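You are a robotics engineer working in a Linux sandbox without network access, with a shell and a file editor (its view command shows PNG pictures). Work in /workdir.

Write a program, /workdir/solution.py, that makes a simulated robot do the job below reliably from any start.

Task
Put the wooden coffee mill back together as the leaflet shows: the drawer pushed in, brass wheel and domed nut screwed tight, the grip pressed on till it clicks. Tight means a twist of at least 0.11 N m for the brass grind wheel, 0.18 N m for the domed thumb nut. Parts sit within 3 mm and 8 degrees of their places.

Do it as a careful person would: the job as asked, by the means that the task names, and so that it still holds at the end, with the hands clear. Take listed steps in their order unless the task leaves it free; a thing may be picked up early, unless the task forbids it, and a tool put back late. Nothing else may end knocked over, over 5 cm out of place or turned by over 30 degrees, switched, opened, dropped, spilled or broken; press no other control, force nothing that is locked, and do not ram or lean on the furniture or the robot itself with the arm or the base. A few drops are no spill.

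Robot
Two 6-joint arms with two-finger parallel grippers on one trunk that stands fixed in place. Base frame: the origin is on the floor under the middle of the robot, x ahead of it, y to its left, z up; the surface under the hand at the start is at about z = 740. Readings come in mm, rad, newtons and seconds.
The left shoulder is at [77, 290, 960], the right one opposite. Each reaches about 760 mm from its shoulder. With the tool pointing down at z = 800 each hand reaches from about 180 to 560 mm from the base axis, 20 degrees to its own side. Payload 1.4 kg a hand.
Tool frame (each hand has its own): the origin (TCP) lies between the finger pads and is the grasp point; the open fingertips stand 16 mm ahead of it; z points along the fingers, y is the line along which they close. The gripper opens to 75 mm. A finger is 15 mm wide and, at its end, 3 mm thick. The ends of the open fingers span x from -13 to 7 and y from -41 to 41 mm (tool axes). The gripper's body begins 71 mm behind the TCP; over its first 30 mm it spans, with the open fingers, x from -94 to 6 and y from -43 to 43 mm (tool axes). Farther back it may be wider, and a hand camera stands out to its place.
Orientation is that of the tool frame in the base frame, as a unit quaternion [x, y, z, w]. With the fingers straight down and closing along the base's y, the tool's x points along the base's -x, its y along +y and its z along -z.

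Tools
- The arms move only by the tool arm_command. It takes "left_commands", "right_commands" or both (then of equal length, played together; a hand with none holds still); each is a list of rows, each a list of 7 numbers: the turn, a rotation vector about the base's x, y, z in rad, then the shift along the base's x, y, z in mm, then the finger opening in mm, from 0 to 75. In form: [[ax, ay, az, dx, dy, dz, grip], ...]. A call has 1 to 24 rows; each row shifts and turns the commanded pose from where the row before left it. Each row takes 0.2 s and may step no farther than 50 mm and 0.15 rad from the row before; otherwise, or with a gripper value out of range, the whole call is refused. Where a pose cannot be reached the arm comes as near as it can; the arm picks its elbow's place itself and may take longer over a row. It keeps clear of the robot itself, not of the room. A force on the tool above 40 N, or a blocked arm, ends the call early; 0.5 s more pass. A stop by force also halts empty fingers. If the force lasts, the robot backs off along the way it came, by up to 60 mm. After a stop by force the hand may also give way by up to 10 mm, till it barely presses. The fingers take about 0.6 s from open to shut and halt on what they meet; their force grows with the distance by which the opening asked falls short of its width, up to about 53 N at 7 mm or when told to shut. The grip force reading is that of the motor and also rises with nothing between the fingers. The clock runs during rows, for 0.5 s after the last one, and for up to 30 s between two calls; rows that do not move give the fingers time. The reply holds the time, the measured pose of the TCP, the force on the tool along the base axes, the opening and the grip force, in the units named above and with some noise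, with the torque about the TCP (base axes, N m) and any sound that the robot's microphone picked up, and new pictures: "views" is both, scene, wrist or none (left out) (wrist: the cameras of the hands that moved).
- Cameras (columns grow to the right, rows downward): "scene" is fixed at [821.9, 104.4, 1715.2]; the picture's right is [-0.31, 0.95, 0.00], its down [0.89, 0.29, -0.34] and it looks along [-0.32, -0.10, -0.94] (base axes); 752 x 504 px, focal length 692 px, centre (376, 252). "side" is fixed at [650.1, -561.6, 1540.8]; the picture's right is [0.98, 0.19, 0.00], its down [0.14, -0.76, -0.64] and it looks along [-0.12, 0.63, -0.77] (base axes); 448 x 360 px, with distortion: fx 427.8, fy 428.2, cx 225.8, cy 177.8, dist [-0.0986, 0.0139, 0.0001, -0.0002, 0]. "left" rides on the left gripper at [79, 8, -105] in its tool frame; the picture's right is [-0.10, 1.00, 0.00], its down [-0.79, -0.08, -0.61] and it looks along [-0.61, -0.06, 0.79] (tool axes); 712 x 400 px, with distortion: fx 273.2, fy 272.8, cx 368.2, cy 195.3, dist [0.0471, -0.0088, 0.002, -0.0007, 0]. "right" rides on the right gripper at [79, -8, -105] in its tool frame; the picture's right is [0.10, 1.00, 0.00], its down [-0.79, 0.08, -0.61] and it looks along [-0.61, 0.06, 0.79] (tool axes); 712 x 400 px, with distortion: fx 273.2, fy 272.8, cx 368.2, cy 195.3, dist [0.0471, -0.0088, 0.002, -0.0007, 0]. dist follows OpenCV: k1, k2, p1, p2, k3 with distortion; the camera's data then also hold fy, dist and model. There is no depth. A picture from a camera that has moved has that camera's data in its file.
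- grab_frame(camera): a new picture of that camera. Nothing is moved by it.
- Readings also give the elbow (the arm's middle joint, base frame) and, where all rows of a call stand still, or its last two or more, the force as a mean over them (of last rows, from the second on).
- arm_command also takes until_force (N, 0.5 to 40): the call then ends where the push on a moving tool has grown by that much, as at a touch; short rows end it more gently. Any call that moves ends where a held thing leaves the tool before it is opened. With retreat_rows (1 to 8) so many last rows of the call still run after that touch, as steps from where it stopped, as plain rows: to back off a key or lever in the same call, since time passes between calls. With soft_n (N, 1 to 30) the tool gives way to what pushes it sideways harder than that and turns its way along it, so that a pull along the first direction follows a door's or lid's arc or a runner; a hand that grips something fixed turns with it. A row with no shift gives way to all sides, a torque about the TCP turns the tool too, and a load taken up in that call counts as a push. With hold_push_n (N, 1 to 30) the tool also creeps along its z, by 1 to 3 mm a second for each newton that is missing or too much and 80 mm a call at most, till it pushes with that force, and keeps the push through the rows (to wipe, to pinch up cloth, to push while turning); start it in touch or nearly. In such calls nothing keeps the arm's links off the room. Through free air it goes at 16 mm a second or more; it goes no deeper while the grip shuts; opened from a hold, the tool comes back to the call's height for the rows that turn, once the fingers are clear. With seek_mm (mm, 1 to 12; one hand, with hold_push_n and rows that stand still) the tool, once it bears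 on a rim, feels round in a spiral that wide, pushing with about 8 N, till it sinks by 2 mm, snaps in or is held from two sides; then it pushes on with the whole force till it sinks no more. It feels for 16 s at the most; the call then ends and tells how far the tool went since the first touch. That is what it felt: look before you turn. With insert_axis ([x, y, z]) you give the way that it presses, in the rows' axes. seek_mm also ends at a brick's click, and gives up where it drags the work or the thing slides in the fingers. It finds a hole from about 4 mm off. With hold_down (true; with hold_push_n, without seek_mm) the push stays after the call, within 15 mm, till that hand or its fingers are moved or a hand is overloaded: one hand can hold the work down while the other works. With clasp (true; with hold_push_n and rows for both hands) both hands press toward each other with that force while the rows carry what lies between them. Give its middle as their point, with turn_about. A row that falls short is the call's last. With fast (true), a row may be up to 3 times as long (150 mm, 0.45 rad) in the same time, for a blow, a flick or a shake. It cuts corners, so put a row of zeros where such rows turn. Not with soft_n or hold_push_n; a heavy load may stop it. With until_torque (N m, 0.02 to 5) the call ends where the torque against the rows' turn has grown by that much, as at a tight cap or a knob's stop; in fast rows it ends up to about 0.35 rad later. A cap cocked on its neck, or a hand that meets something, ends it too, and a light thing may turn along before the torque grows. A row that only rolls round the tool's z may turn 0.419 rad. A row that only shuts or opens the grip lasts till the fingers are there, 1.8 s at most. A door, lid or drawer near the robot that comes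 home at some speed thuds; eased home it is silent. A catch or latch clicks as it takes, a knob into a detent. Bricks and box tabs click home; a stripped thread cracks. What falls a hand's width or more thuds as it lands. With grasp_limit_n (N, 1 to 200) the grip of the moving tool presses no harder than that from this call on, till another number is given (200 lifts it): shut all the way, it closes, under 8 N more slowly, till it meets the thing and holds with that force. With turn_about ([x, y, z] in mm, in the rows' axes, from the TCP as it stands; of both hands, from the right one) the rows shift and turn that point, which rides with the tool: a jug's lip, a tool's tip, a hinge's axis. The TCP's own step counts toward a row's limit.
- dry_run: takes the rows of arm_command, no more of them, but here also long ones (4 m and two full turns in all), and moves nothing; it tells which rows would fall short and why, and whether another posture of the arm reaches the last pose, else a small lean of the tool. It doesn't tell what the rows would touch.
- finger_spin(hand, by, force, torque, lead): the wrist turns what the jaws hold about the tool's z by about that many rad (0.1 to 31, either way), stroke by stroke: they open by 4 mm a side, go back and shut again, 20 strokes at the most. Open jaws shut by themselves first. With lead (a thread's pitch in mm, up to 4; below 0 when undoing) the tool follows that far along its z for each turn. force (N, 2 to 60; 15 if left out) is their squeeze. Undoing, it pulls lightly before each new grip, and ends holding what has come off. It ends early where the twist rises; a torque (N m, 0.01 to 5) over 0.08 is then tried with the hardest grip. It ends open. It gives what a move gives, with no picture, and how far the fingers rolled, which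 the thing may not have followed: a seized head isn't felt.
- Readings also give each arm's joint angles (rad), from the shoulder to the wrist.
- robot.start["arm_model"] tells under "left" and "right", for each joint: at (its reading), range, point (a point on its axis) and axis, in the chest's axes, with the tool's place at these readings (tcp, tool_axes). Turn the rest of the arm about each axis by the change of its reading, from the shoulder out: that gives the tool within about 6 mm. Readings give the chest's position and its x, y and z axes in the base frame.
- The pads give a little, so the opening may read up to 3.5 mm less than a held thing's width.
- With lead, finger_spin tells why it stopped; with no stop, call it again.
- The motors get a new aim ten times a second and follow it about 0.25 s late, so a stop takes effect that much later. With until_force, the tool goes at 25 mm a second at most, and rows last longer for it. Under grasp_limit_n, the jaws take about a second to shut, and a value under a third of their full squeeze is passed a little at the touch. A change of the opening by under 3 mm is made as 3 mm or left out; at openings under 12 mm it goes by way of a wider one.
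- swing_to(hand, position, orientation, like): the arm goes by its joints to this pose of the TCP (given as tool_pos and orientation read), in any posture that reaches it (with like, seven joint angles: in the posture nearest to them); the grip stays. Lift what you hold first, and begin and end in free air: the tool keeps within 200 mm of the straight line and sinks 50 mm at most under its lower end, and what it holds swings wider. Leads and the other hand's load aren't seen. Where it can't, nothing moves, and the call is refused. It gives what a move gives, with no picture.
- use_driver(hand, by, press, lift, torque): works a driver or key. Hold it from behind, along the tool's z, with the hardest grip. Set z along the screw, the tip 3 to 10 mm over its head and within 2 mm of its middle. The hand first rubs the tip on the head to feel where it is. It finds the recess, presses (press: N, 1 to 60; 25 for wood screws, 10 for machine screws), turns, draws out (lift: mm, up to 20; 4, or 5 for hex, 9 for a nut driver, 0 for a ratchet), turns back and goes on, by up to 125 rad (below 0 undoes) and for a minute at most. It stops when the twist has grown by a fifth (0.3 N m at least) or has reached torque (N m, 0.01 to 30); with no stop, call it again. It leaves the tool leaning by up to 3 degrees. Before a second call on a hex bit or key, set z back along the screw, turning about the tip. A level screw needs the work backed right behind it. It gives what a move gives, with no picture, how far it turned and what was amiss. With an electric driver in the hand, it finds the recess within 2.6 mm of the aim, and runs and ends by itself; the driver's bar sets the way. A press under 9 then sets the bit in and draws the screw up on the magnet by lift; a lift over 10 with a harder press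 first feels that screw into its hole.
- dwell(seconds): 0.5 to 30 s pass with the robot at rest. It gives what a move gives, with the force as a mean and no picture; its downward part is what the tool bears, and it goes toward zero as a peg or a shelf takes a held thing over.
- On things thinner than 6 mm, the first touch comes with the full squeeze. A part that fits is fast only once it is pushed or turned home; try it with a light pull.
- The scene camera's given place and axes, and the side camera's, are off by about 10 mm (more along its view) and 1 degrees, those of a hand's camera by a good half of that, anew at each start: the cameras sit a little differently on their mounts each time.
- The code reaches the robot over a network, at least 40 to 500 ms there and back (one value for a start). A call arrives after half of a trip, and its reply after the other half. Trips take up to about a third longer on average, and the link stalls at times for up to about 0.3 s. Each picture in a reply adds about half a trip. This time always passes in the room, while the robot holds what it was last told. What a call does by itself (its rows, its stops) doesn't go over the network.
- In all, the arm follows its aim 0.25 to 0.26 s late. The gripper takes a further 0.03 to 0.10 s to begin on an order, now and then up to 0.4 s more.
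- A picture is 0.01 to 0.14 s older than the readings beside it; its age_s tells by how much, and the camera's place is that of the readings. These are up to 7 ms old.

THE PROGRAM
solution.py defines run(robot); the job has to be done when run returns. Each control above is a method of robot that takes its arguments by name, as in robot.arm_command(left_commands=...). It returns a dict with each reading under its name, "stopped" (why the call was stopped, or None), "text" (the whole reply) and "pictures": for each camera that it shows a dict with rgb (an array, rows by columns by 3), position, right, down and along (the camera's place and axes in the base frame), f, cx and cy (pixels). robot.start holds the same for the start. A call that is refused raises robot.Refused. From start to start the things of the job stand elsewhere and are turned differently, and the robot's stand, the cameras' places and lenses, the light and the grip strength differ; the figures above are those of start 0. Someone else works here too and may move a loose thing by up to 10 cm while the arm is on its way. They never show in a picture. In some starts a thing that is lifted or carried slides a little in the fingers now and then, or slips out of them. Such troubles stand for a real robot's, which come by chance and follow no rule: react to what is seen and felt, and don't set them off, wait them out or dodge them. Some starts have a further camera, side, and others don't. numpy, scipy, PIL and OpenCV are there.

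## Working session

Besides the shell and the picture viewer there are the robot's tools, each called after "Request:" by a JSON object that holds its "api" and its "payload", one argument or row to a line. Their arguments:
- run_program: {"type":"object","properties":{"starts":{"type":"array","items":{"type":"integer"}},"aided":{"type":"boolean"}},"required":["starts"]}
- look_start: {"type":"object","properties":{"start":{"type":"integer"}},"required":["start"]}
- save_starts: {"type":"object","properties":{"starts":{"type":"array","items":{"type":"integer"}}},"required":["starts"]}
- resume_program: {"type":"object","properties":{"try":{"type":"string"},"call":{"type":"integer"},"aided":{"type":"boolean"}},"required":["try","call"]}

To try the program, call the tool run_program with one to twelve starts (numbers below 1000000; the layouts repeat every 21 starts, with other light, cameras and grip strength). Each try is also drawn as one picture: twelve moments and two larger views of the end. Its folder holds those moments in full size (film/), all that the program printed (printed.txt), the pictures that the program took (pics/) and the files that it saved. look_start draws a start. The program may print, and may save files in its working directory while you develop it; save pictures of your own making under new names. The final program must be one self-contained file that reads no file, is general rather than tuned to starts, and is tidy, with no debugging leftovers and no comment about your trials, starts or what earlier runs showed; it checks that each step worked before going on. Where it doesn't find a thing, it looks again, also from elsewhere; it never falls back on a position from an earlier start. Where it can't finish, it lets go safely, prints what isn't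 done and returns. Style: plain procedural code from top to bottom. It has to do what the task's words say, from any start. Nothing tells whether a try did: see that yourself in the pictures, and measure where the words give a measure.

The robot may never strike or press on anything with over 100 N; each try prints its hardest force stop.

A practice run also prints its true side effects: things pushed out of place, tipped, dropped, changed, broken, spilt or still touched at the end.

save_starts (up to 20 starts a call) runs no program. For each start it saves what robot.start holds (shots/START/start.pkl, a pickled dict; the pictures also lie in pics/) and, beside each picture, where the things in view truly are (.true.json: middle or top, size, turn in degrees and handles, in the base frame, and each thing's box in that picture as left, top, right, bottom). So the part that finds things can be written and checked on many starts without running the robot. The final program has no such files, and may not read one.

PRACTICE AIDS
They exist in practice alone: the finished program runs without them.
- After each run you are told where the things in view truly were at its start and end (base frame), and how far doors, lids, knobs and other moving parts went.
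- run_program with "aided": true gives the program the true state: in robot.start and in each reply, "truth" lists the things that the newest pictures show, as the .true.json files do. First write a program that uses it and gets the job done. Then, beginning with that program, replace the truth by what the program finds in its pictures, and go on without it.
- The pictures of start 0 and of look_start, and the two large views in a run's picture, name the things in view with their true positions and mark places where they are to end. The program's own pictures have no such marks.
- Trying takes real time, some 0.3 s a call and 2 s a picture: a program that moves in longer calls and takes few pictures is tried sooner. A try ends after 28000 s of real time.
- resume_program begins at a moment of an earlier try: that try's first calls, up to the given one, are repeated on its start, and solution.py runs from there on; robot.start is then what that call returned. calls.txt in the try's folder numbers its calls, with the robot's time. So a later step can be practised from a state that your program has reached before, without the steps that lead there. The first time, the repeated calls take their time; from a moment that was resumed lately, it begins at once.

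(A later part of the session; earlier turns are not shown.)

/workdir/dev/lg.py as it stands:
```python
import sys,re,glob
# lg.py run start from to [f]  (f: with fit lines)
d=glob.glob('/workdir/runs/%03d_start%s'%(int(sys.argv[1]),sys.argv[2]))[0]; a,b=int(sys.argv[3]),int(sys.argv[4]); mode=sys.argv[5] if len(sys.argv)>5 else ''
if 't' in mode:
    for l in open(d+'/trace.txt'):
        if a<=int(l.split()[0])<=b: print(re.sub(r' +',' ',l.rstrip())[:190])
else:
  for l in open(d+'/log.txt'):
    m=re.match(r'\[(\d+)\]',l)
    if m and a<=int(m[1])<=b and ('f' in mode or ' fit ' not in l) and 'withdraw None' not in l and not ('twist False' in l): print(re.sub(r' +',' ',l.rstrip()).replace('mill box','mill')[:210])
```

```bash
cd /workdir/dev; cat p/6_handle.py
```

```text
# ---------------------------------------------------------------- choosing grasps

CORNER = np.array([5.0, 0.0, 15.0])  # the lowest point of leaning fingers, in the tool's axes
# Per thing: where that corner takes it, and its width there. The mill is taken by its collar, the drawer by front and knob.
GRASP = {MILL: 86.5 * UP, DRAWER: np.array([2, -14.6, 17.5]), CONE: 15.5 * UP, BURR: 8 * UP, SLEEVE: 7 * UP, HOPPER: 41 * UP,
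         WHEEL: 3 * UP, LOCK: 2 * UP, CRANK: 8.5 * UP, NUT: 3 * UP, GRIP: 19 * UP}
WIDTH = {MILL: 57, DRAWER: 29, CONE: 18, BURR: 44, SLEEVE: 16, HOPPER: 20, WHEEL: 31, LOCK: 24, CRANK: 22, NUT: 26, GRIP: 29}
# Per part: where it can be pinched however it lies, how wide it is there, and the turns that set the jaws' line there.
ACROSS, ENDWISE = np.outer(np.arange(0, 360, 30) * DEGREE, UP), np.outer([90, -90], [DEGREE, 0, 0])
SLANTED = (Rotation.from_rotvec(np.outer(np.arange(0, 360, 10), [0, DEGREE, 0])) * Rotation.from_rotvec(ACROSS[3])).as_rotvec()
PINCHES = {DRAWER: [((0, 20, 16), 52, ACROSS[3::6]), ((0, -14.6, 20.5), 29, ACROSS[::6]), ((0, 40, 16.3), 33, ENDWISE),
                    ((-13, -3.65, 32), 7.3, ACROSS[::6]), ((13, -3.65, 32), 7.3, ACROSS[::6]), ((0, -23.8, 20.5), 19.6, SLANTED)],
           HOPPER: [(8 * UP, 52, ACROSS), (45 * UP, 20, ACROSS)],
           CONE: [(21 * UP, 18, ACROSS), (3 * UP, 30, ACROSS), (13 * UP, 26, ENDWISE)],
           CRANK: [(12.5 * UP, 22, ACROSS), (5 * UP, 22, ACROSS[::6]), (8 * UP, 16, ENDWISE),
                   (THROW + 4 * UP, 18, ACROSS), (THROW / 2 + 4 * UP, 13, ACROSS[::6])],
           **{name: [(height * UP, WIDTH[name], ACROSS), (length / 2 * UP, length, ENDWISE)] for name, height, length in
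              ((BURR, 10, 20), (SLEEVE, 12, 22), (WHEEL, 7, 12), (LOCK, 5, 8), (NUT, 8, 21.5), (GRIP, 26, 37))}}
PAD_POINTS = ((2, 12), (-6, 12), (-2, 8), (-4, 2))  # x and z in the tool's axes
DRAWER_WAY = ((94, 0), (70, 0), (46, 0), (94, 35), (46, 32))  # how far out and how high the held drawer comes
FLUSH = 1.8  # a drawer that stands out by less is home
# Per part: how high its foot stands on the mill when it is just set on, and when it is home.
SET_ON = {CONE: 85.0, BURR: 85.0, SLEEVE: 111.0, HOPPER: 91.0, WHEEL: 151.0, LOCK: 153.4, CRANK: 161.5, NUT: 183.0, GRIP: 173.0}
HOME = {**SET_ON, WHEEL: 141.0, NUT: 177.0, GRIP: 169.0}
CAUGHT = 4.0  # a part that is seen so much too high has caught on an edge
SPINDLE_TOP, PIN_TOP, GRIP_HEIGHT = 190.0, 183.5, 37.2
THREAD_PITCH = {WHEEL: 1.5, NUT: 1.0}
TWIST = {WHEEL: 0.2, NUT: 0.28}  # N m
HEADINGS, PITCHES = np.meshgrid(np.arange(0, 360, 5) * DEGREE, np.arange(25, 62, 3) * DEGREE)
STANDING = np.r_[8, 8, 0.3, 1e-3, 1e-3, 0.1]
NEARBY = np.r_[2.5, 2.5, 1.5, 1e-3, 1e-3, 0.04]
IN_HAND = np.r_[3, 3, 3, np.full(3, 3 * DEGREE)]
REACHES = (6, 5, 4, 3, 2, 1.5, 1.2)
LEAST_SHARE, FAIR_SHARE, GOOD_SHARE = 0.28, 0.45, 0.56  # of an outline, that has to lie on edges
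CRANK_DROOP = pose_of(spin([0, 3.5 * DEGREE, 0]))  # till the nut holds it level
CRANK_LEAD = 4.5 * DEGREE  # the nut drags the crank round by about so much


def note_pose(name, pose):
    """Notes where a thing is; what is mounted goes along with the mill."""
    for rider in MOUNTED * (name == MILL):
        WORLD[rider] = pose @ np.linalg.inv(WORLD[MILL]) @ WORLD[rider]
    WORLD[name] = pose


def forget(name):
    WORLD.pop(name, None)
    if name in MOUNTED:
        MOUNTED.remove(name)


def note_seen(views, name, pose):
    """Notes where pictures from above show a thing; the hopper's spokes alone tell how it is turned."""
    note_pose(name, best_turn(views[:3], SPOKES, pose) if name == HOPPER else pose)


def axle_for(name):
    return PIN if name == GRIP else SPINDLE


def turn_of(name):
    return yaw_of(np.linalg.inv(WORLD[MILL]) @ WORLD[name])


def seat_pose(name, height, turn=0.0):
    """A part's pose at some height over its seat, turned from the way the mill stands."""
    x, y = WORLD.get(axle_for(name), WORLD[MILL] @ upright(THROW))[:2, 3]
    return upright([x, y, WORLD[MILL][2, 3] + height], yaw_of(WORLD[MILL]) + turn)


def drawer_pose(mill, out, lift=0.0):
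    """The drawer's pose when it is drawn out of a mill by so much."""
    return mill @ upright([0, -44.5 - out, 14 + lift])


def height_of(name):
    return WORLD[name][2, 3] - WORLD[MILL][2, 3]


def off_axis(name):
    return np.linalg.norm((WORLD[name] - seat_pose(name, 0))[:2, 3])


def tip_for(name):
    return PIN_TOP if name == GRIP else SPINDLE_TOP


def heading_of(tool):
    return np.arctan2(-tool[0, 1], tool[1, 1])


def grasp_pose(name, pose, heading, pitch):
    """The tool's pose for taking a part that stands at this pose, with the heading counted from the part's own."""
    tool = tool_pose(apply(pose, GRASP[name]), yaw_of(pose) + heading, pitch) @ upright(-CORNER)
    if name in (MILL, DRAWER):
        return tool
    # Steep pads lie mostly ahead of their corner, flat ones behind it; a round part belongs in their middle.
    return shifted(tool, np.expand_dims(-5 / np.tan(2 * pitch), -1) * level(yaw_of(pose) + heading))


def tool_for(hand, pose):
    """The tool's pose that puts the held part at this pose."""
    return pose @ np.linalg.inv(ARM[hand]["load"][1])


def ease_of(hand, name, pose, lifts=(0, 40), but=()):
    """For each pitch and heading, how well the hand holds a thing at this pose and at some heights above it.

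    It is about 140 with room all round, 100 with next to none, and below 0 where it cannot be done.
    """
    suits = {DRAWER: (HEADINGS == 0) & (PITCHES < 56 * DEGREE), HOPPER: abs(np.sin(HEADINGS)) < 0.55}.get(name, PITCHES > 0)
    tools = grasp_pose(name, pose, HEADINGS[suits], PITCHES[suits])
    balls, solids = hand_balls(WIDTH[name] + 14), solids_but(name, *but)
    room = np.min([room_for(hand, shifted(tools, lift * UP), balls, solids, False) for lift in lifts], axis=0)
    links = link_joints(hand, tools)
    ease = np.full(HEADINGS.shape, -1000.0)
    ease[suits] = (92 + 4 * np.minimum(room, 2) + 3 * np.minimum(room, 6) + np.minimum(room, 20) - 900 * (room < -2.5)
                   + 0.03 * SIDE[hand] * pose[1, 3] - 8 * (links[:, 4] ** 2 + links[:, 5] ** 2) - 60 * (PITCHES[suits] - 0.72) ** 2)
    return ease - 30 * np.sin(HEADINGS) ** 2 * (name == HOPPER)


def can_take(name, *but):
    """Whether a part stands so that a hand can take it in the usual way, were it not for some other things."""
    return lean_of(WORLD[name]) < 0.3 and max(ease_of(hand, name, WORLD[name], but=but).max() for hand in SIDE) > 0


def choose_grasp(name, placing, turns):
    """The best way to take a thing and put it where each hand has the given ease, turned by one of some steps of heading.

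    Returns how good it is, the hand, its pose for taking the thing, and the turn.
    """
    choices = []
    for hand in placing:
        taking = ease_of(hand, name, WORLD[name])
        ease = np.array([np.minimum(taking, goal) + 0.2 * np.maximum(taking, goal) for goal in
                         (np.roll(placing[hand], -turn, axis=1) for turn in turns)]) / 1.2
        turn, row, column = np.unravel_index(ease.argmax(), ease.shape)
        tool = grasp_pose(name, WORLD[name], HEADINGS[row, column], PITCHES[row, column])
        choices.append((ease.max(), hand, tool, HEADINGS[0, turns[turn]]))
    return max(choices, key=lambda choice: choice[0])


def grasp_for_seat(name):
    placing = {hand: ease_of(hand, name, seat_pose(name, SET_ON[name]), (0, tip_for(name) + 22 - SET_ON[name])) for hand in SIDE}
    if name in TWIST:
        placing = {hand: np.min([np.roll(ease, step, axis=1) for step in range(15)], axis=0) for hand, ease in placing.items()}
    return choose_grasp(name, placing, {CRANK: [0], HOPPER: [0, 36]}.get(name, range(72)))


def loose_things():
    return [name for name in WORLD if name not in (MILL, LEAFLET, *MOUNTED)]


def footprint(name):
    """Points along the foot of a thing's outline, in its own axes."""
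    points = SHAPES[name]["points"] * [1, 1, 0] + 6 * UP
    return points[np.unique(points // 8 @ [1, 99, 0], return_index=True)[1]]


def free_spot(name, needed):
    """A place on the table, away from the needed balls, to which a hand can bring a thing: that grasp and the thing's pose there."""
    spots = grid(340, 20) + [540, 0, TABLE]
    spots = spots[abs(spots[:, 0] - 540) < 150]
    turned = upright(np.zeros(3), 20 * DEGREE if name == DRAWER else yaw_of(WORLD[name]))
    needed = needed[needed[:, 2] - needed[:, 3] < TABLE + 65]
    room = np.minimum(distance_to(solids_but(name), spots[:, None] + apply(turned, footprint(name))).min(1),
                      (distance_to(solids_of(name, turned), needed[:, :3] - spots[:, None]) - needed[:, 3]).min(1, initial=99) + 15)
    effort = np.linalg.norm(spots - WORLD[name][:3, 3], axis=1) + abs(spots[:, 0] - 560)
    merit = np.minimum(room, 60) + np.minimum(room, 25) - 0.1 * effort - 1000 * (room < 12)
    choices = []
    for k in np.argsort(-merit)[:400 if name == DRAWER else 80:2]:
        pose = shifted(turned, spots[k])
        if merit[k] > -500 and sum(choice[0] > 0 for choice in choices) < 4:
            placing = {hand: ease_of(hand, name, pose) for hand in SIDE}
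            worth, hand, tool, turn = choose_grasp(name, placing, range(72) if name in ROUND else [0])
            worth += 0.3 * merit[k] + 0.5 * min(placing["right" if name == DRAWER else hand].max() - 135, 0)
            choices.append((worth, hand, tool, pose @ upright(np.zeros(3), turn)))
    if not choices or max(choice[0] for choice in choices) < 0:
        raise Trouble(f"there is no free place for the {name}")
    return max(choices, key=lambda choice: choice[0])[1:]


def pinches_of(name, step):
    """All ways to hold a part: tool poses in its own axes, in rows of pitches, each row's width and how awkward each way is."""
    pitches, points = np.arange(5, 360, step) * DEGREE, SHAPES[name]["points"][::3]
    rows = [(pose_of(spin(turn), middle) @ tool_pose(np.zeros(3), 0, pitches) @ upright([-x, 0, -z]), width, 0.3 * z)
            for middle, width, turns in PINCHES[name] for turn in turns for x, z in PAD_POINTS]
    holds, widths, costs = (np.array(values) for values in zip(*rows))
    costs = np.repeat(costs[:, None], len(pitches), 1)
    for row, width, cost in zip(holds, widths, costs):
        x, y, z = np.moveaxis((points - row[:, None, :3, 3]) @ row[:, :3, :3], -1, 0)
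        aside, back = abs(y) - width / 2, 16.5 - z
        within_hand = (back > 0) & (x < 7.5) & (x > -10 - 0.73 * back) & (aside < 10 + 0.3 * back)
        cost[(within_hand & ((aside > 1.2) | (back > 74))).any(1)] = np.inf
    return holds, widths, costs


def lowest_of(tools, balls):
    """How high over the table some balls on the tool are, at their lowest."""
    return (tools[..., 2, :3] @ balls[:, :3].T + tools[..., 2, 3:] - balls[:, 3]).min(-1) - TABLE


def room_to_pinch(hand, tools, balls, solids):
    """The least clearance at tool poses, on the way to them along the fingers, and on the way up from them."""
    room = room_for(hand, tools @ upright(-40 * UP), balls, solids, False)
    for lift in (0, 40):
        room[room > 0] = np.minimum(room[room > 0], room_for(hand, shifted(tools[room > 0], lift * UP), balls, solids, False))
    return room


def costs_at(hand, name, poses, pinches):
    """How awkward each way to hold a part is at some poses that have the same side down: for taking it, and for putting it there."""
    (holds, widths, costs), solids = pinches, solids_but(name)
    first, putting = poses[0] @ holds, np.full((len(poses),) + costs.shape, np.inf, np.float32)
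    lowest = np.zeros(costs.shape)
    for width in np.unique(widths):
        balls, rows = hand_balls(width + 14), widths == width
        lowest[rows] = lowest_of(first[rows], balls)
        usable = rows[:, None] & np.isfinite(costs) & (lowest > -3) & (first[..., 2, 2] < -0.4)
        tools = poses[:, None] @ holds[usable]
        room = room_to_pinch(hand, tools, balls, solids)
        awkward = (costs[usable] + 0.3 * np.maximum(12 - room, 0) ** 2 + 30 * abs(first[usable, 2, 1])
                   + 25 * np.maximum(link_joints(hand, tools)[..., 2] - 2.2, 0))
        putting[:, usable] = np.where(room > 0, awkward, np.inf)
    return np.where(lowest > 1, putting, np.inf), putting


def resting_places(name):
    """For each side of a part but its top: poses with that side down at the freest places of the table."""
    spots = np.r_[grid(320, 40) + [520, 0, TABLE], [apply(WORLD[name], middle_of(name))]] * [1, 1, 0]
    spots = spots[abs(spots[:, 0] - 540) < 110]
    radius = np.linalg.norm(SHAPES[name]["points"] - middle_of(name), axis=1).max()
    room = distance_to(solids_but(name), spots + (TABLE + 6) * UP) - radius
    merit, chosen = np.minimum(room, 60) - 0.05 * np.linalg.norm(spots - WORLD[name][:3, 3], axis=1), []
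    for _ in range(10):
        chosen.append(spots[merit.argmax()])
        merit -= 0.5 * np.maximum(90 - np.linalg.norm(spots - chosen[-1], axis=1), 0)
    turned = upright(np.array(chosen)[:, None], np.arange(0, 360, 20) * DEGREE).reshape(-1, 4, 4)
    places = [turned @ resting(name, upright(-middle_of(name)), down) for down in downs_of(name, 4) if down[2] < 0.9]
    points = SHAPES[name]["points"][::7]
    return [poses[[distance_to(solids_but(name), apply(pose, points)).min() > 12 for pose in poses]] for poses in places]


def plan_regrasp(name):
    """The first of one or two moves that stand a part up at a handy place: the hand, its pose, the width and where the part goes.

    The hand turns the part by changing its pitch, and may let it go a little askew, to tip the rest of the way by itself.
    """
    pinches, places, askew = pinches_of(name, 10), resting_places(name), range(-2, 3)
    if not all(len(poses) for poses in places):
        return ()
    costs = {hand: [costs_at(hand, name, poses, pinches) for poses in places] for hand in SIDE}
    wanted = {DRAWER: 20 * DEGREE, CRANK: yaw_of(WORLD[MILL])}.get(name, yaw_of(places[0]))
    standing = 60 * np.maximum(abs(wrapped(yaw_of(places[0]) - wanted)) - 0.4, 0)
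    standing += 2 * np.maximum(places[0][:, 1, 3] + 50, 0) * (name == DRAWER)
    finishing = {hand: (costs[hand][0][1] + standing[:, None, None]).min(0) for hand in SIDE}
    finishing = {hand: np.min([np.roll(cost, step, 1) + 4 * step ** 2 for step in askew], axis=0) for hand, cost in finishing.items()}
    best = (np.inf,)
    for hand in SIDE:
        taking = costs_at(hand, name, WORLD[name][None], pinches)[0][0]
        for side, poses in enumerate(places):
            onward = 80 + np.min([(costs[other][side][0] + finishing[other]).min((1, 2)) for other in SIDE], axis=0)
            onward = onward if side else np.minimum(onward, standing)
            for step in askew:
                total = np.roll(taking, step, 1) + costs[hand][side][1] + onward[:, None, None]
                place, row, pitch = np.unravel_index(total.argmin(), total.shape)
                if total.min() + 4 * step ** 2 < best[0]:
                    taken = pinches[0][row, (pitch - step) % 36]
                    pose = touching(name, poses[place] @ pinches[0][row, pitch] @ np.linalg.inv(taken))
                    best = (total.min() + 4 * step ** 2, hand, WORLD[name] @ taken, pinches[1][row], pose)
    return best[1:]


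def tilted_pinches(name):
    """Tool poses with tilted jaws round a part: so the fingers can lean farther out before the hand's camera meets the table."""
    middle, width, _ = PINCHES[name][0]
    balls, top = hand_balls(width + 14), apply(WORLD[name], SHAPES[name]["points"])[:, 2].max()
    headings, pitches, rolls = np.meshgrid(*(np.arange(*span) * DEGREE for span in ((-90, 91, 5), (30, 72, 2), (-45, 46, 7.5))))
    tools = tool_pose(apply(WORLD[name], middle), headings, pitches) @ upright(np.zeros(3), rolls) @ upright([-3, 0, -12])
    tools = shifted(tools, (2 - lowest_of(tools, balls))[..., None] * UP)[TABLE + 3 + (width + 7) * abs(tools[..., 2, 1]) < top]
    centres = balls[:, :3] @ np.swapaxes(tools[:, :3, :3], 1, 2) + tools[:, None, :3, 3]
    return width, tools[(distance_to(solids_of(name, WORLD[name]), centres) - balls[:, 3]).min(1) > 1]


def plan_fetch(name):
    """A short move by any pinch that gets a part out of an awkward place: the hand, its pose, the width and where the part goes."""
    holds, widths, costs = pinches_of(name, 2)
    pinches = [(width, WORLD[name] @ holds[(widths == width)[:, None] & np.isfinite(costs)]) for width in np.unique(widths)]
    solids, standing, best = solids_but(name), lean_of(WORLD[name]) < 0.3, (-np.inf,)
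    shifts = np.multiply.outer([35, 60, 90], level(np.arange(0, 360, 20) * DEGREE)).reshape(-1, 1, 3)
    turns = np.zeros(1) if spins_freely(name, WORLD[name]) else np.arange(-60, 61, 15) * DEGREE
    for hand, (width, tools) in product(SIDE, pinches + [tilted_pinches(name)] * int(name in ROUND)):
        balls = hand_balls(width + 14)
        tools = tools[(lowest_of(tools, balls) > 1.5) & (tools[:, 2, 2] < -0.25)]
        room = room_to_pinch(hand, tools, balls, solids)
        merit = 5 * np.minimum(room, 4) + np.minimum(room, 10) - (15 if name == DRAWER else 60) * abs(tools[:, 2, 1])
        for k in [k for k in np.argsort(-merit)[:3] if room[k] > 0.5]:
            moved = shifted(swung(tools[k], tools[k, :3, 3], turns), shifts).reshape(-1, 4, 4)
            poses, spare = moved @ np.linalg.inv(tools[k]) @ WORLD[name], room_to_pinch(hand, moved, balls, solids)
            gaps = np.array([distance_to(solids, apply(pose, SHAPES[name]["points"][::9])).min() for pose in poses])
            worths = (merit[k] + 3 * np.minimum(spare, 6) + 0.5 * np.minimum(gaps, 50) - 0.2 * abs(poses[:, 0, 3] - 560)
                      - 30 * abs(yaw_of(poses) - 0.3) * (name == DRAWER and standing))
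            for j in [j for j in np.argsort(-worths) if spare[j] > 1 and gaps[j] > 15][:12]:
                worth = worths[j] + 2 * max(ease_of(hand, name, poses[j]).max() if standing else 0, 80)
                if worth > best[0]:
                    best = (worth, hand, tools[k], width, poses[j])
    return best[1:]


def swept_by_mill(goal):
    """Points that the mill's foot, and the knob of a drawer that is in, pass on the way to a new pose."""
    foot = footprint(MILL)
    foot = np.r_[foot[abs(foot[:, :2]).max(1) > 60], np.array([[-10, -74, 25], [10, -74, 25]])[:2 * (DRAWER in MOUNTED)]]
    return np.concatenate([apply(pose, foot) for pose in between(WORLD[MILL], goal, 7)[2:]])


def knob_push(mill, solids):
    """The best way for the right hand to push the drawer home with the back of a finger: its room and its last pose."""
    headings, pitches = (values.ravel() for values in np.meshgrid(np.arange(-5, 41, 4) * DEGREE, np.arange(26, 60, 4) * DEGREE))
    tools = tool_pose(apply(drawer_pose(mill, 0), [2, -31.5, 17]), yaw_of(mill) + headings, pitches) @ upright(-CORNER)
    room = np.min([room_for("right", shifted(tools, lift * UP - out * mill[:3, 1]), hand_balls(0), solids, False)
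                   for out, lift in ((0, 0), (60, 0), (60, 30))], axis=0)
    best = (np.minimum(room, 12) - 4 * abs(headings)).argmax()
    return room[best], tools[best]


def plan_drawer():
    """A pose of the mill in which the right hand can put the drawer in, the balls of room that this needs, and what lies in them."""
    start, loose = WORLD[MILL], loose_things()
    fixed, pitches = KEEP_OUT + solids_of(LEAFLET, WORLD[LEAFLET]), PITCHES[2:11, 0]
    easy = ease_of("right", DRAWER, WORLD[DRAWER], but=(MILL, SPINDLE))[2:11, 0] > 88
    taking = np.array([grasp_pose(DRAWER, shifted(WORLD[DRAWER], lift * UP), 0, pitches) for lift in (0, 40)])
    moves = np.array([[x, y, 0, 0, 0, turn * DEGREE]
                      for x in range(-45, 61, 15) for y in range(-45, 46, 15) for turn in range(0, -76, -8)])
    efforts = 0.15 * np.linalg.norm(moves[:, :2], axis=1) + 15 * abs(moves[:, 5]) + 12 * moves.any(1)
    best = (np.inf, None, None, None)
    for move, effort in zip(moves[efforts.argsort()], np.sort(efforts)):
        if effort > best[0]:
            break
        mill = nudged(start, move)
        tools = np.array([grasp_pose(DRAWER, drawer_pose(mill, out, lift), 0, pitches) for out, lift in DRAWER_WAY])
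        if (range_left("right", link_joints("right", tools)) < 0.06).any(0).all():
            continue
        swept = swept_by_mill(mill)
        if move.any() and distance_to(fixed, swept).min() < 6:
            continue
        solids, balls = fixed + solids_of(MILL, mill) + solids_of(SPINDLE, mill), hand_balls(WIDTH[DRAWER] + 12)
        room = room_for("right", tools, balls, solids, False).min(0)
        push_room, push = knob_push(mill, solids)
        if min(room.max(), push_room) < 3:
            continue
        handy = easy & (room_for("right", taking, balls, solids, False).min(0) > 2)
        body = np.concatenate([apply(drawer_pose(mill, out), footprint(DRAWER) - 8 * UP) for out in (60, 100)])
        pushing = np.array([shifted(push, -out * mill[:3, 1]) for out in (0, 50)])
        shared = np.r_[np.c_[body, np.full(len(body), 4.0)], np.c_[swept, np.full(len(swept), 2.0)][:len(swept) * move.any()]]
        for k in np.where(room > 3)[0]:
            centres, radii = arm_balls("right", link_joints("right", np.r_[tools[:3, k], pushing]), balls)
            needed = np.r_[shared, np.c_[centres.reshape(-1, 3), np.tile(radii, 5)]]
            gaps = {name: (distance_to(solids_of(name, WORLD[name]), part[:, :3]) - part[:, 3]).min(initial=99)
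                    for name, part in ((name, needed if name != DRAWER else shared[len(body):]) for name in loose)}
            way = [name for name in loose if gaps[name] < 4 or name == DRAWER and not handy[k]]
            nearest = min((gaps[name] for name in loose if name not in way), default=99)
            cost = effort + 60 * len(way) + 2 * max(12 - min(room[k], push_room), 0) + max(12 - nearest, 0)
            if cost < best[0]:
                best = (cost, mill, needed, way)
    if best[1] is None:
        raise Trouble("the mill cannot be turned so that the drawer goes in")
    return best[1:]


def ease_in_turn(name, mill):
    """How well a part can be taken and set on when its turn has come, with the mill at some pose."""
    known = dict(WORLD)
    note_pose(MILL, mill)
    for earlier in PARTS[1:PARTS.index(name)]:
        WORLD[earlier] = seat_pose(earlier, HOME[earlier])
    ease = grasp_for_seat(name)[0]
    WORLD.clear()
    WORLD.update(known)
    return ease


def plan_rest(first):
    """A pose of the mill, near its first one, in which even the hardest part is easy to take and to set on."""
    now, away = WORLD[MILL], step_between(first, WORLD[MILL])
    moves = np.array([[x, y, 0, 0, 0, turn * DEGREE] for x, y, _ in grid(30, 15) if np.hypot(x, y) < 35 for turn in (0, -16, 16)])
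    efforts = 4 + 0.1 * np.linalg.norm(moves[:, :2], axis=1) + 8 * abs(moves[:, 5])
    choices = [(0, now)] * bool(np.hypot(*away[:2]) < 40 and abs(away[5]) < 22 * DEGREE)
    choices += [(efforts[k], nudged(first, moves[k])) for k in efforts.argsort()]
    eases, best = {name: 0 for name in loose_things() if can_take(name, MILL, SPINDLE, *PARTS)}, (-np.inf, now)
    for effort, mill in choices:
        if effort and distance_to(solids_but(MILL, *MOUNTED), swept_by_mill(mill)).min() < 5:
            continue
        merit = 112 - effort
        for name in sorted(eases, key=eases.get):
            if merit > best[0]:
                eases[name] = ease_in_turn(name, mill)
                merit = min(merit, eases[name] - effort)
        if merit > best[0]:
            best = (merit, mill)
    return best[1]
```

```bash
cd /workdir/dev; python3 lg.py 072 102 455 501 | grep -v "fit [0-9]" | head -60; grep -n "^4[6-9][0-9] \|^5[01][0-9] \|^52[0-4] " ../runs/072_start102/trace.txt | cut -d: -f2- | head -70; ls ../runs/072_start102 | grep "c4[89]\|c51"
```

```text
[457] shut at [10.8 -0.5 22.3]
[459] took crank gap 19.4
[459] ease 129
[465] likeliest crank [ 0.8 -0.1 -0.2]
[465] likeliest spindle [ 0.3 -0. -0.3]
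[465] hold [ 0.4 0.9 202.4] yaw 4.4 lean 0.6 tip [ 0.3 -0. ]
[471] lower True [ 1.7 -0.8 162.5] yaw 4.6 lean 0.0
[475] seated crank 0.9 [ -0.5 -0.6 162.4] yaw 4.2 lean 3.6
[476] CK crank call 476 t 1100.2 cpu 106
[481] no regrasp domed nut
[481] fetch domed nut left hd -75 p 56 jaw 33 to [657.8 27.8 740. ] cpu 118
[481] take domed nut left hd -75 p 56 jaw 33 [714.2 7.3 740. ] lean 0 cpu 118
[486] shut at [15.1 -9.7 20.2]
[487] PRINT Trying again, as the fingers have missed the domed nut.
[491] overlook
[500] overlook
460 follow travel l 8 t 1071.2 [513.7 119.8 868. ] hd -40 p 42 lag [-3.3  1.2 -6.9] 0.8 F [ 0.6 -0.1 -0.5] gap 19.4 51.5
461 follow travel l 13 t 1074.4 [459.1   5.1 981.4] hd -28 p 40 lag [-1.   1.2 -6.9] 1.0 F [ 0.4 -0.8 -0.4] gap 19.4 50.8
462 follow glide l 8 t 1076.6 [457.2   4.8 965.9] hd -28 p 40 lag [-2.   1.2 -1.3] 0.6 F [-0.7  0.3 -0.6] gap 19.4 50.6
463 follow travel r 18 t 1081.0 [409.  -90.2 976.4] hd 66 p 55 lag [ 0.2 -1.1 -1.6] 0.5 F [ 0.6 -0.1  0.6] gap 74.7 0.0
466 settle g l 3 t 1085.2 [458.9   4.1 959.8] hd -27 p 41 lag [-1.3  1.  -3. ] 0.8 F [-0.2 -1.1 -0.8] gap 19.4 51.4
467 follow glide l 6 t 1087.0 [458.5   4.3 953.1] hd -27 p 41 lag [-1.3  0.9 -1.9] 0.3 F [ 0.2  0.3 -0.5] gap 19.4 51.1
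468 follow glide l 6 t 1088.8 [458.4   4.6 947.4] hd -27 p 41 lag [-1.6  1.1  0.7] 0.5 F [-1.1 -0.5  0. ] gap 19.4 51.0
469 follow glide l 7 t 1090.8 [458.5   4.7 937.8] hd -27 p 41 lag [-1.4  1.2  1.3] 0.5 F [-0.9 -0.2 -0.1] gap 19.4 51.0
470 follow glide l 7 t 1092.8 [458.1   3.8 927.2] hd -27 p 40 lag [-1.4  0.8  0.8] 0.7 F [ 0.5 -0.1 -0.6] gap 19.4 51.0
471 follow glide l 4 t 1094.2 [459.5   5.8 925.5] hd -27 p 41 lag [-0.9  1.8  1.9] 0.5 F [0.  1.6 2.1] gap 19.4 51.2
472 let_go rise_from l 2 t 1095.4 [459.3   4.  924.5] hd -27 p 41 lag [-0.6  0.4  1. ] 0.2 F [-0.5  0.7  0.1] gap 31.3 0.1
473 follow glide l 7 t 1097.5 [460.    3.9 957.6] hd -27 p 41 lag [ 0.  -0.  -3.8] 0.5 F [ 0.6  0.1 -0.3] gap 31.3 0.0
477 follow travel l 17 t 1104.2 [ 388.9  399.  1020.5] hd -0 p 20 lag [-1.  -0.9 -2.2] 0.4 F [ 0.7 -0.5 -0.8] gap 31.3 0.1
478 follow travel r 16 t 1108.0 [ 390.  -400.7 1020.1] hd 0 p 20 lag [0.1 0.7 0.1] 0.6 F [-0.5  0.2 -0.4] gap 74.7 0.0
482 follow travel l 24 t 1127.1 [688.3  42.5 787.9] hd -74 p 57 jaw 33 lag [0.8 1.4 3.7] 0.6 F [-1.4  0.1  0. ] gap 40.3 0.0
484 follow glide l 13 t 1130.5 [705.4  16.3 768.9] hd -75 p 56 jaw 33 lag [1.4 0.9 3.6] 0.7 F [-0.9  0.4  0.1] gap 40.3 0.0
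485 follow glide l 10 t 1133.1 [707.5  13.8 766.6] hd -74 p 57 jaw 33 lag [1.7 1.4 3.1] 0.5 F [-0.7 -0.1  0.6] gap 40.3 0.1
486 settle g l 7 t 1135.2 [706.6  13.  765.2] hd -75 p 56 jaw 33 lag [1.9 1.5 3.3] 0.5 F [-0.1  0.8 -0.3] gap 40.3 0.0
487 shut_on g l 8 t 1137.6 [706.7  10.7 766.8] hd -75 p 56 jaw 33 lag [ 2.2 -0.3  4.8] 0.7 F [-0.5  0.3 -0.2] gap 0.0 35.4
488 follow travel l 24 t 1143.0 [ 388.9  399.1 1018.9] hd 0 p 20 lag [ 1.3 -0.8 -0.9] 0.4 F [ 0.3 -0.1 -0.3] gap 0.0 34.7
492 follow travel l 13 t 1148.5 [ 469.4  330.6 1010.7] hd -40 p 24 lag [-1.1  1.3  0.9] 0.5 F [ 0.1  0.2 -0.1] gap 75.1 0.1
494 follow travel l 14 t 1152.1 [ 469.9  260.3 1008.5] hd -0 p 24 lag [ 0.1  0.2 -1.8] 0.5 F [ 0.3 -0.2  0.3] gap 75.1 0.0
496 follow travel l 11 t 1155.1 [ 399.1  121.3 1008.4] hd 0 p 23 lag [ 0.7  0.1 -1.5] 0.4 F [-0.1 -0.1 -0.3] gap 75.1 0.0
498 follow travel l 19 t 1159.7 [ 420.3  169.9 1009.3] hd -70 p 24 lag [-0.2  0.1 -0.5] 0.4 F [-0.7  0.9  0. ] gap 75.1 0.1
500 follow travel l 15 t 1163.4 [ 390.2  399.9 1019.2] hd -0 p 20 lag [ 0.8 -0.6 -0.8] 0.5 F [1.1 0.4 0.3] gap 75.1 0.2
501 follow travel r 13 t 1166.7 [ 469.5 -329.7 1010.8] hd 40 p 24 lag [-1. -1.  1.] 0.3 F [-1.  -0.4 -0.6] gap 74.7 0.0
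503 follow travel r 14 t 1170.2 [ 470.  -259.8 1008.4] hd -0 p 24 lag [ 0.3 -0.1 -1.8] 0.5 F [ 0.  -1.4  0. ] gap 74.7 0.0
505 follow travel r 11 t 1173.2 [ 398.8 -121.4 1008.7] hd 0 p 24 lag [ 0.5 -0.2 -1.2] 0.3 F [ 0.6 -0.7 -0.1] gap 74.7 0.2
507 follow travel r 19 t 1177.8 [ 419.4 -168.9 1008.8] hd 70 p 24 lag [-1.   0.8 -1. ] 0.2 F [-2.4 -0.4 -0.8] gap 74.7 0.1
509 follow travel r 15 t 1181.6 [ 389.6 -399.  1019.5] hd -0 p 20 lag [ 0.2  1.6 -0.6] 0.4 F [0.2 0.5 0.1] gap 74.7 0.0
510 follow travel l 21 t 1216.4 [633.1  86.6 831.8] hd -39 p 49 lag [-0.3  2.3  1.6] 0.3 F [-0.2 -0.9 -0.1] gap 75.1 0.0
512 follow travel l 9 t 1219.0 [620.6  55.  833.1] hd -22 p 49 lag [-1.   1.6 -3.5] 0.6 F [ 0.3 -0.6 -0.5] gap 75.1 0.0
514 follow travel l 19 t 1223.6 [ 389.5  399.1 1018.8] hd -0 p 20 lag [ 1.5  0.  -1. ] 0.4 F [ 0.8  0.2 -0.8] gap 75.1 0.0
515 follow travel l 24 t 1249.6 [697.   45.2 784.4] hd -68 p 59 jaw 33 lag [0.4 2.7 1.7] 0.5 F [-1.3  1.1  0.3] gap 40.0 0.1
517 follow glide l 13 t 1253.0 [719.6  15.  768.1] hd -69 p 58 jaw 34 lag [1.5 1.2 4.1] 0.7 F [0.2 0.2 0.5] gap 40.0 0.1
518 follow glide l 10 t 1255.6 [721.2  11.2 765.8] hd -69 p 58 jaw 34 lag [1.2 1.  3.5] 0.7 F [-0.9  0.6 -0.4] gap 40.0 0.0
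519 settle g l 7 t 1257.7 [720.6  10.  764.3] hd -68 p 59 jaw 33 lag [1.4 0.5 3.9] 0.6 F [-0.6 -0.4 -0.2] gap 40.0 0.0
520 shut_on g l 8 t 1260.1 [721.5   7.3 767.5] hd -69 p 59 jaw 33 lag [ 2.5 -1.8  6.9] 1.1 F [ 1.1 -0.7  0.9] gap 0.0 39.5
521 follow travel l 24 t 1265.5 [ 389.   399.5 1019.9] hd 0 p 20 lag [ 1.4 -0.6  0.1] 0.2 F [1.7 0.2 1.1] gap 0.0 39.2
ov_127_c483_nut_left.jpg
ov_128_c483_nut_left.jpg
ov_129_c514_nut_left.jpg
ov_130_c514_nut_left.jpg
ov_131_c514_nut_left.jpg
ov_132_c514_nut_left.jpg
ov_133_c514_nut_left.jpg
ov_134_c514_nut_left.jpg
ov_135_c514_nut_left.jpg
ov_136_c514_nut_left.jpg
ov_137_c514_nut_left.jpg
ov_138_c514_nut_left.jpg
ov_139_c514_nut_left.jpg
ov_140_c514_nut_left.jpg
ov_141_c514_nut_left.jpg
ov_142_c514_nut_left.jpg
ov_143_c514_nut_left.jpg
ov_144_c514_nut_left.jpg
ov_145_c514_nut_left.jpg
ov_146_c514_nut_left.jpg
ov_147_c514_nut_left.jpg
ov_148_c514_nut_left.jpg
ov_149_c514_nut_left.jpg
ov_150_c514_nut_left.jpg
ov_151_c514_nut_left.jpg
ov_152_c514_nut_left.jpg
ov_153_c514_nut_left.jpg
ov_154_c514_nut_left.jpg
ov_155_c516_nut_left.jpg
ov_156_c516_nut_left.jpg
```

```bash
cd /workdir/dev; cat sim.py | head -150; cat par.sh; ls; sed -n 1,60p p/2_mesh.py
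```

```text
# offline planner simulation: python3 sim.py first last mode
from lay import *; load_core(globals())
import copy,traceback
CKS=[f for f in sorted(glob.glob('/workdir/runs/0[5-9]*/ck_cal.pkl'))]
def start_of(f): return int(f.split('_start')[1].split('/')[0])
BY={}
for f in CKS: BY.setdefault(start_of(f)%21,[]).append(f)
EV=[]; S={}
def ev(*a):
    EV.append(' '.join(str(x) for x in a))
    if S.get('v'): sys.stdout.write(EV[-1]+'\n'); sys.stdout.flush()
def print(*a,**k): ev('!!',*a)
def tdesc(tool): return 'hd %.0f p %.0f'%(np.degrees(heading_of(tool)),np.degrees(np.arccos(-tool[2,2])))+(' jaw %.0f'%np.degrees(np.arcsin(tool[2,1])) if abs(tool[2,1])>.1 else '')
def pdesc(n,P=None):
    P=WORLD[n] if P is None else P; m=apply(P,middle_of(n)); return '(%.0f,%.0f,%.0f%s)'%(m[0],m[1],np.degrees(yaw_of(P)),' lean %.0f'%np.degrees(lean_of(P)) if lean_of(P)>.1 else '')
def put(hand,tool):
    T=chain(hand,motor_joints(hand,link_joints(hand,tool)))[0]; ARM[hand]['aim']=T; r=LINK['reading']
    r[hand+'_tool_pos']=T[:3,3]; r[hand+'_orientation']=Rotation.from_matrix(T[:3,:3]).as_quat()
    if ARM[hand]['load']: WORLD[ARM[hand]['load'][0]]=tool_now(hand)@ARM[hand]['load'][1]
def send(hand,aims,opening=None,rest=1,**o):
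    if opening is not None:
        ARM[hand]['opening']=opening; LINK['reading'][hand+'_finger_gap']=min(opening,75) if opening else S.get('width',0)
def follow(hand,tools,pace=20,push=None,opening=None,**o):
    send(hand,[],opening); L=link_joints(hand,tools); q=motor_joints(hand,L); over=np.maximum(JOINT_LOW-q,q-JOINT_HIGH).max(0)
    if over.max()>0.005: ev('  LIMIT',sys._getframe(1).f_code.co_name,sys._getframe(2).f_code.co_name,hand,'j%d %.2f'%(over.argmax(),over.max()))
    if ARM[hand]['load'] and sys._getframe(1).f_code.co_name=='travel' and S['rng'].random()<S['slip'] and S['slips']>0:
        n=ARM[hand]['load'][0]; S['slips']-=1; put(hand,tools[S['rng'].integers(len(tools))*(S['rng'].random()<.7)]); ARM[hand]['load']=None; drop(n); forget(n); raise Trouble(f'the {n} slipped out')
    put(hand,tools[-1])
def free_of(n,P,margin=1): return distance_to(solids_but(n),apply(P,SHAPES[n]['points'][::2])).min()>margin
def drop(n):
    rng=S['rng']; m=apply(WORLD[n],middle_of(n))
    for k in range(999):
        d=downs_of(n); d=d[0] if rng.random()<.4 else d[rng.integers(len(d))]
        P=upright([*(m[:2]+rng.normal(0,10+.25*(m[2]-TABLE)+k,2)),0],yaw_of(WORLD[n])+rng.normal(0,.4 if d[2]==-1 else 9))@resting(n,upright(-middle_of(n)),d)
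        if free_of(n,P): S['hidden'][n]=P; ev('  dropped',n,pdesc(n,P)); return
def settle(hand,tool,*a): put(hand,tool); return True
def shut_on(hand,n,w): S['width']=w; send(hand,[],0); S['width']=0
def look(c): return {}
def both_views(h): return []
def jitter(n,s):
    rng=S['rng']; P=resting(n,WORLD[n]); note_pose(n,swung(shifted(P,np.r_[rng.normal(0,s,2),0]),P[:3,3],rng.normal(0,s*.7*DEGREE)))
def confirm(v,n):
    if n==S.get('victim'):
        S['victim']=None; rng=S['rng']
        for k in range(999):
            P=shifted(WORLD[n],rng.uniform(40,100)*level(rng.uniform(0,7))); m=apply(P,middle_of(n))
            if free_of(n,P,8) and np.linalg.norm(m-[77,290*np.sign(m[1]),960])<765: S['hidden'][n]=P; ev('  moved',n,pdesc(n),pdesc(n,P)); forget(n); raise Trouble('not where it was')
    jitter(n,1.2 if n!=MILL else .5)
def look_at(h,n): confirm([],n)
def review():
    WORLD[SPINDLE]=WORLD[MILL]; WORLD.update(S['hidden']); S['hidden']={}
    for n in loose_things(): note_pose(n,resting(n,WORLD[n]))
def inspect_drawer(): return True
def measure_drawer(v,f): WORLD[DRAWER]=drawer_pose(WORLD[MILL],0)
def inspect_hold(h): pass
def find_seated(v,n,*a): WORLD[n]=seat_pose(n,min(height_of(n),SET_ON[n]) if n in TWIST or n==GRIP else HOME[n],turn_of(n))
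def screw_down(n): widest_stroke(n); WORLD[n]=seat_pose(n,HOME[n])
def clicked(): return True
def anchor(h): pass
def wrap(fname,before=None,after=None):
    f=globals()[fname]
    def g(*a,**k):
        if before: before(*a,**k)
        r=f(*a,**k)
        if after: after(r,*a,**k)
        return r
    globals()[fname]=g
wrap('take',lambda h,n,t,w,*a:ev('take',n,pdesc(n),h,tdesc(t),'w',w,'by',sys._getframe(2).f_code.co_name,'elbow %.2f'%link_joints(h,t)[2],'room %.0f'%room_for(h,t,hand_balls(w+14),solids_but(n),False)))
wrap('put_down',lambda h,P:ev('  put',pdesc(ARM[h]['load'][0],P)))
wrap('shift_mill',lambda g:ev('shift',step_between(WORLD[MILL],g)[:2].round(),'%.0f'%np.degrees(step_between(WORLD[MILL],g)[5])))
def trial(seed,mode='',v=False,parts=None):
    rng=np.random.default_rng(seed); lay=seed%21; EV.clear(); S.update(v=v,rng=rng,hidden={},slip=0,slips=0,victim=None)
    globals()['RANDOM']=np.random.default_rng(seed)
    c=pickle.load(open(rng.choice(BY[lay]),'rb')); a=pickle.load(open(rng.choice(CKS),'rb'))
    ARM.clear(); ARM.update(a['ARM']); WORLD.clear(); WORLD.update(c['WORLD']); MOUNTED[:]=[SPINDLE]; LINK.update(reading=a['reading'],heard='')
    own=start_of(BY[lay][0]); T=true_world(kin0.truth(lay)) if lay<20 else None
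    for n in PARTS:
        if n not in WORLD: WORLD[n]=shifted(T[n],(WORLD[MILL]-T[MILL])[:3,3])
    d=(a['WORLD'][MILL][:3,3]-np.array(MILLS[a['f']]) if 0 else np.zeros(3))
    for h in SIDE: ARM[h].update(avoid=np.inf,held=0,load=None)
    if 'd' in mode: S['victim']=DRAWER
    if 'm' in mode: S['victim']=PARTS[rng.integers(1,10)]
    if 's' in mode: S.update(slip=.25,slips=3) if 'D' not in mode else S.update(slip=.8,slips=1)
    t=time.process_time(); first=WORLD[MILL]; ok=True
    try:
        for name in parts or PARTS:
            attempt(fit_drawer,first) if name==DRAWER else attempt(fit_part,name)
    except Trouble as e: ok=False; ev('FAILED',name,e)
    except Exception: ok=False; ev('CRASH',traceback.format_exc())
    return ok,time.process_time()-t
if __name__=='__main__':
    a,b=int(sys.argv[1]),int(sys.argv[2]); mode=sys.argv[3] if len(sys.argv)>3 else ''
    for seed in range(a,b):
        ok,t=trial(seed,mode,'v' in mode,[DRAWER] if 'D' in mode else None)
        tag='OK' if ok else 'FAIL'; bad=[e for e in EV if '!!' in e and 'slipped' not in e and 'not where' not in e or 'LIMIT' in e]
        sys.stdout.write('%d L%d %s %.0fs puts %d %s\n'%(seed,seed%21,tag,t,sum(' put ' in e for e in EV),' | '.join(dict.fromkeys(bad))[:230])); sys.stdout.flush()
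        open(f'/tmp/sim_{mode.replace("v","")}_{seed}.txt','w').write('\n'.join(EV)+'\n')
#!/bin/bash
# par.sh from to mode
export OMP_NUM_THREADS=1 OPENBLAS_NUM_THREADS=1
m=$(( ($1+$2)/2 )); python3 sim.py $1 $m $3 > /tmp/o0.txt 2>&1 & python3 sim.py $m $2 $3 > /tmp/o1.txt 2>&1; wait; cat /tmp/o0.txt /tmp/o1.txt > /tmp/o_$3.txt
grep -vE "OK [0-9]+s puts [0-2] $" /tmp/o_$3.txt; echo "$(grep -c ' OK ' /tmp/o_$3.txt) of $(grep -cE ' (OK|FAIL) ' /tmp/o_$3.txt)"
cal4.pkl
core.py
crop.py
e1.py
e10.py
e11.py
e12.py
e13.py
e14.py
e15.py
e16.py
e17.py
e18.py
e19.py
e20.py
e21.py
e22.py
e23.py
e24.py
e25.py
e30.py
e5.py
e6.py
e7.py
e8.py
e9.py
ed.py
fake.py
geo5.py
h.py
kin0.py
lay.py
lay2.py
lay3.py
lay4.py
lg.py
maps.py
mk.sh
o0.txt
o1.txt
o2.txt
old
p
p_bak47
p_bak50
p_bak53
p_bak54
p_bak57
p_bak58
p_bak65
p_bak72
par.sh
plot.py
seed.py
sim.py
t10.py
t11.py
t12.py
t13.py
t14.py
t15.py
t16.py
t17.py
t18.py
t19.py
t2.py
t20.py
t21.py
t22.py
t23.py
t24.py
t25.py
t26.py
t27.py
t28.py
t29.py
t30.py
t31.py
t32.py
t33.py
t34.py
t35.py
t36.py
t37.py
t4.py
t5.py
t50.py
t51.py
t52.py
t53.py
t54.py
t55.py
t56.py
t57.py
t58.py
t59.py
t6.py
t60.py
t61.py
t62.py
t63.py
t64.py
t65.py
t66.py
t67.py
t68.py
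t69.py
t7.py
t70.py
t71.py
t72.py
t73.py
t74.py
t75.py
t76.py
t77.py
t78.py
t79.py
t8.py
t80.py
t81.py
t82.py
t83.py
t9.py
tile.py
tmp_watch.py
unused.py
x.py
# ---------------------------------------------------------------- shapes

def tube(rings):
    """Corners and quadrilateral faces of a solid given as a row of closed rings."""
    count, sides = rings.shape[:2]
    faces = [[i * sides + k, i * sides + (k + 1) % sides, (i + 1) * sides + (k + 1) % sides, (i + 1) * sides + k]
             for i in range(count - 1) for k in range(sides)]
    return rings.reshape(-1, 3), np.array(faces)


def lathe(profile, pose=np.eye(4), sides=32):
    """A turned solid from (radius, height) pairs, running from the foot outward and up."""
    circle = level(np.arange(sides) * 2 * np.pi / sides)
    return tube(np.array([apply(pose, radius * circle + height * UP) for radius, height in profile]))


def loft(levels):
    """A solid from rectangles (x from, x to, y from, y to, height), running as for lathe."""
    return tube(np.array([[[x1, y1, z], [x0, y1, z], [x0, y0, z], [x1, y0, z]] for x0, x1, y0, y1, z in levels], float))


def slab(profile, x=0.0, y=0.0):
    """A closed solid from (half width, half depth, height) triples around (x, y)."""
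    profile = [(0, 0, profile[0][2]), *profile, (0, 0, profile[-1][2])]
    return loft([(x - a, x + a, y - b, y + b, z) for a, b, z in profile])


def model(*solids, spacing=1.5):
    """Triangles of some solids, and points along their edges with the normals of the two faces there."""
    triangles, edges = [], []
    for corners, faces in solids:
        quad = corners[faces]
        normal = np.cross(quad[:, 2] - quad[:, 0], quad[:, 3] - quad[:, 1])
        normal /= np.linalg.norm(normal, axis=1, keepdims=True) + 1e-12
        triangles += [quad[:, [0, 1, 2]], quad[:, [0, 2, 3]]]
        owner = {(face[k], face[(k + 1) % 4]): i for i, face in enumerate(faces.tolist()) for k in range(4)}
        edges += [[corners[a], corners[b], normal[i], normal[owner[b, a]]]
                  for (a, b), i in owner.items() if a < b and (b, a) in owner]
    edges, triangles = np.array(edges), np.concatenate(triangles)
    bend, length = (edges[:, 2] * edges[:, 3]).sum(1), np.linalg.norm(edges[:, 1] - edges[:, 0], axis=1)
    counts = np.where((bend < 0.9999) & (length > 0.2), np.ceil(length / spacing), 0).astype(int)
    share = np.concatenate([(np.arange(count) + 0.5) / max(count, 1) for count in counts])[:, None]
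    edges, bend, length = (np.repeat(values, counts, axis=0) for values in (edges, bend, length))
    area = np.linalg.norm(np.cross(triangles[:, 1] - triangles[:, 0], triangles[:, 2] - triangles[:, 0]), axis=1)
    return {"points": edges[:, 0] + share * (edges[:, 1] - edges[:, 0]), "along": (edges[:, 1] - edges[:, 0]) / length[:, None],
            "normals": edges[:, 2:], "sharp": bend < 0.75, "triangles": triangles[area > 1e-6]}


def ring(bore, radius, low, high):
    return lathe([(bore, low), (radius, low), (radius, high), (bore, high), (bore, low)])


def finger(side):
    """A finger in the tool's axes, with its pad on the middle plane."""
    levels = [(0, 0, 0, -66), (-60, 7.4, 23, -66), (-60, 7.4, 23, -54), (-44, 6.7, 17.3, -38), (-33.7, 6.1, 11.4, -23),
              (-26, 5.7, 6.4, -8), (-9.6, 5.8, 2.7, 14.6), (-8, 4.4, 1, 15.5), (0, 0, 0.5, 15.5)]
    return loft([(back, front, *sorted((0.5 * side, thick * side)), z) for back, front, thick, z in levels])


def box(x, y, low, high, at=(0, 0), rounding=0.0):
```

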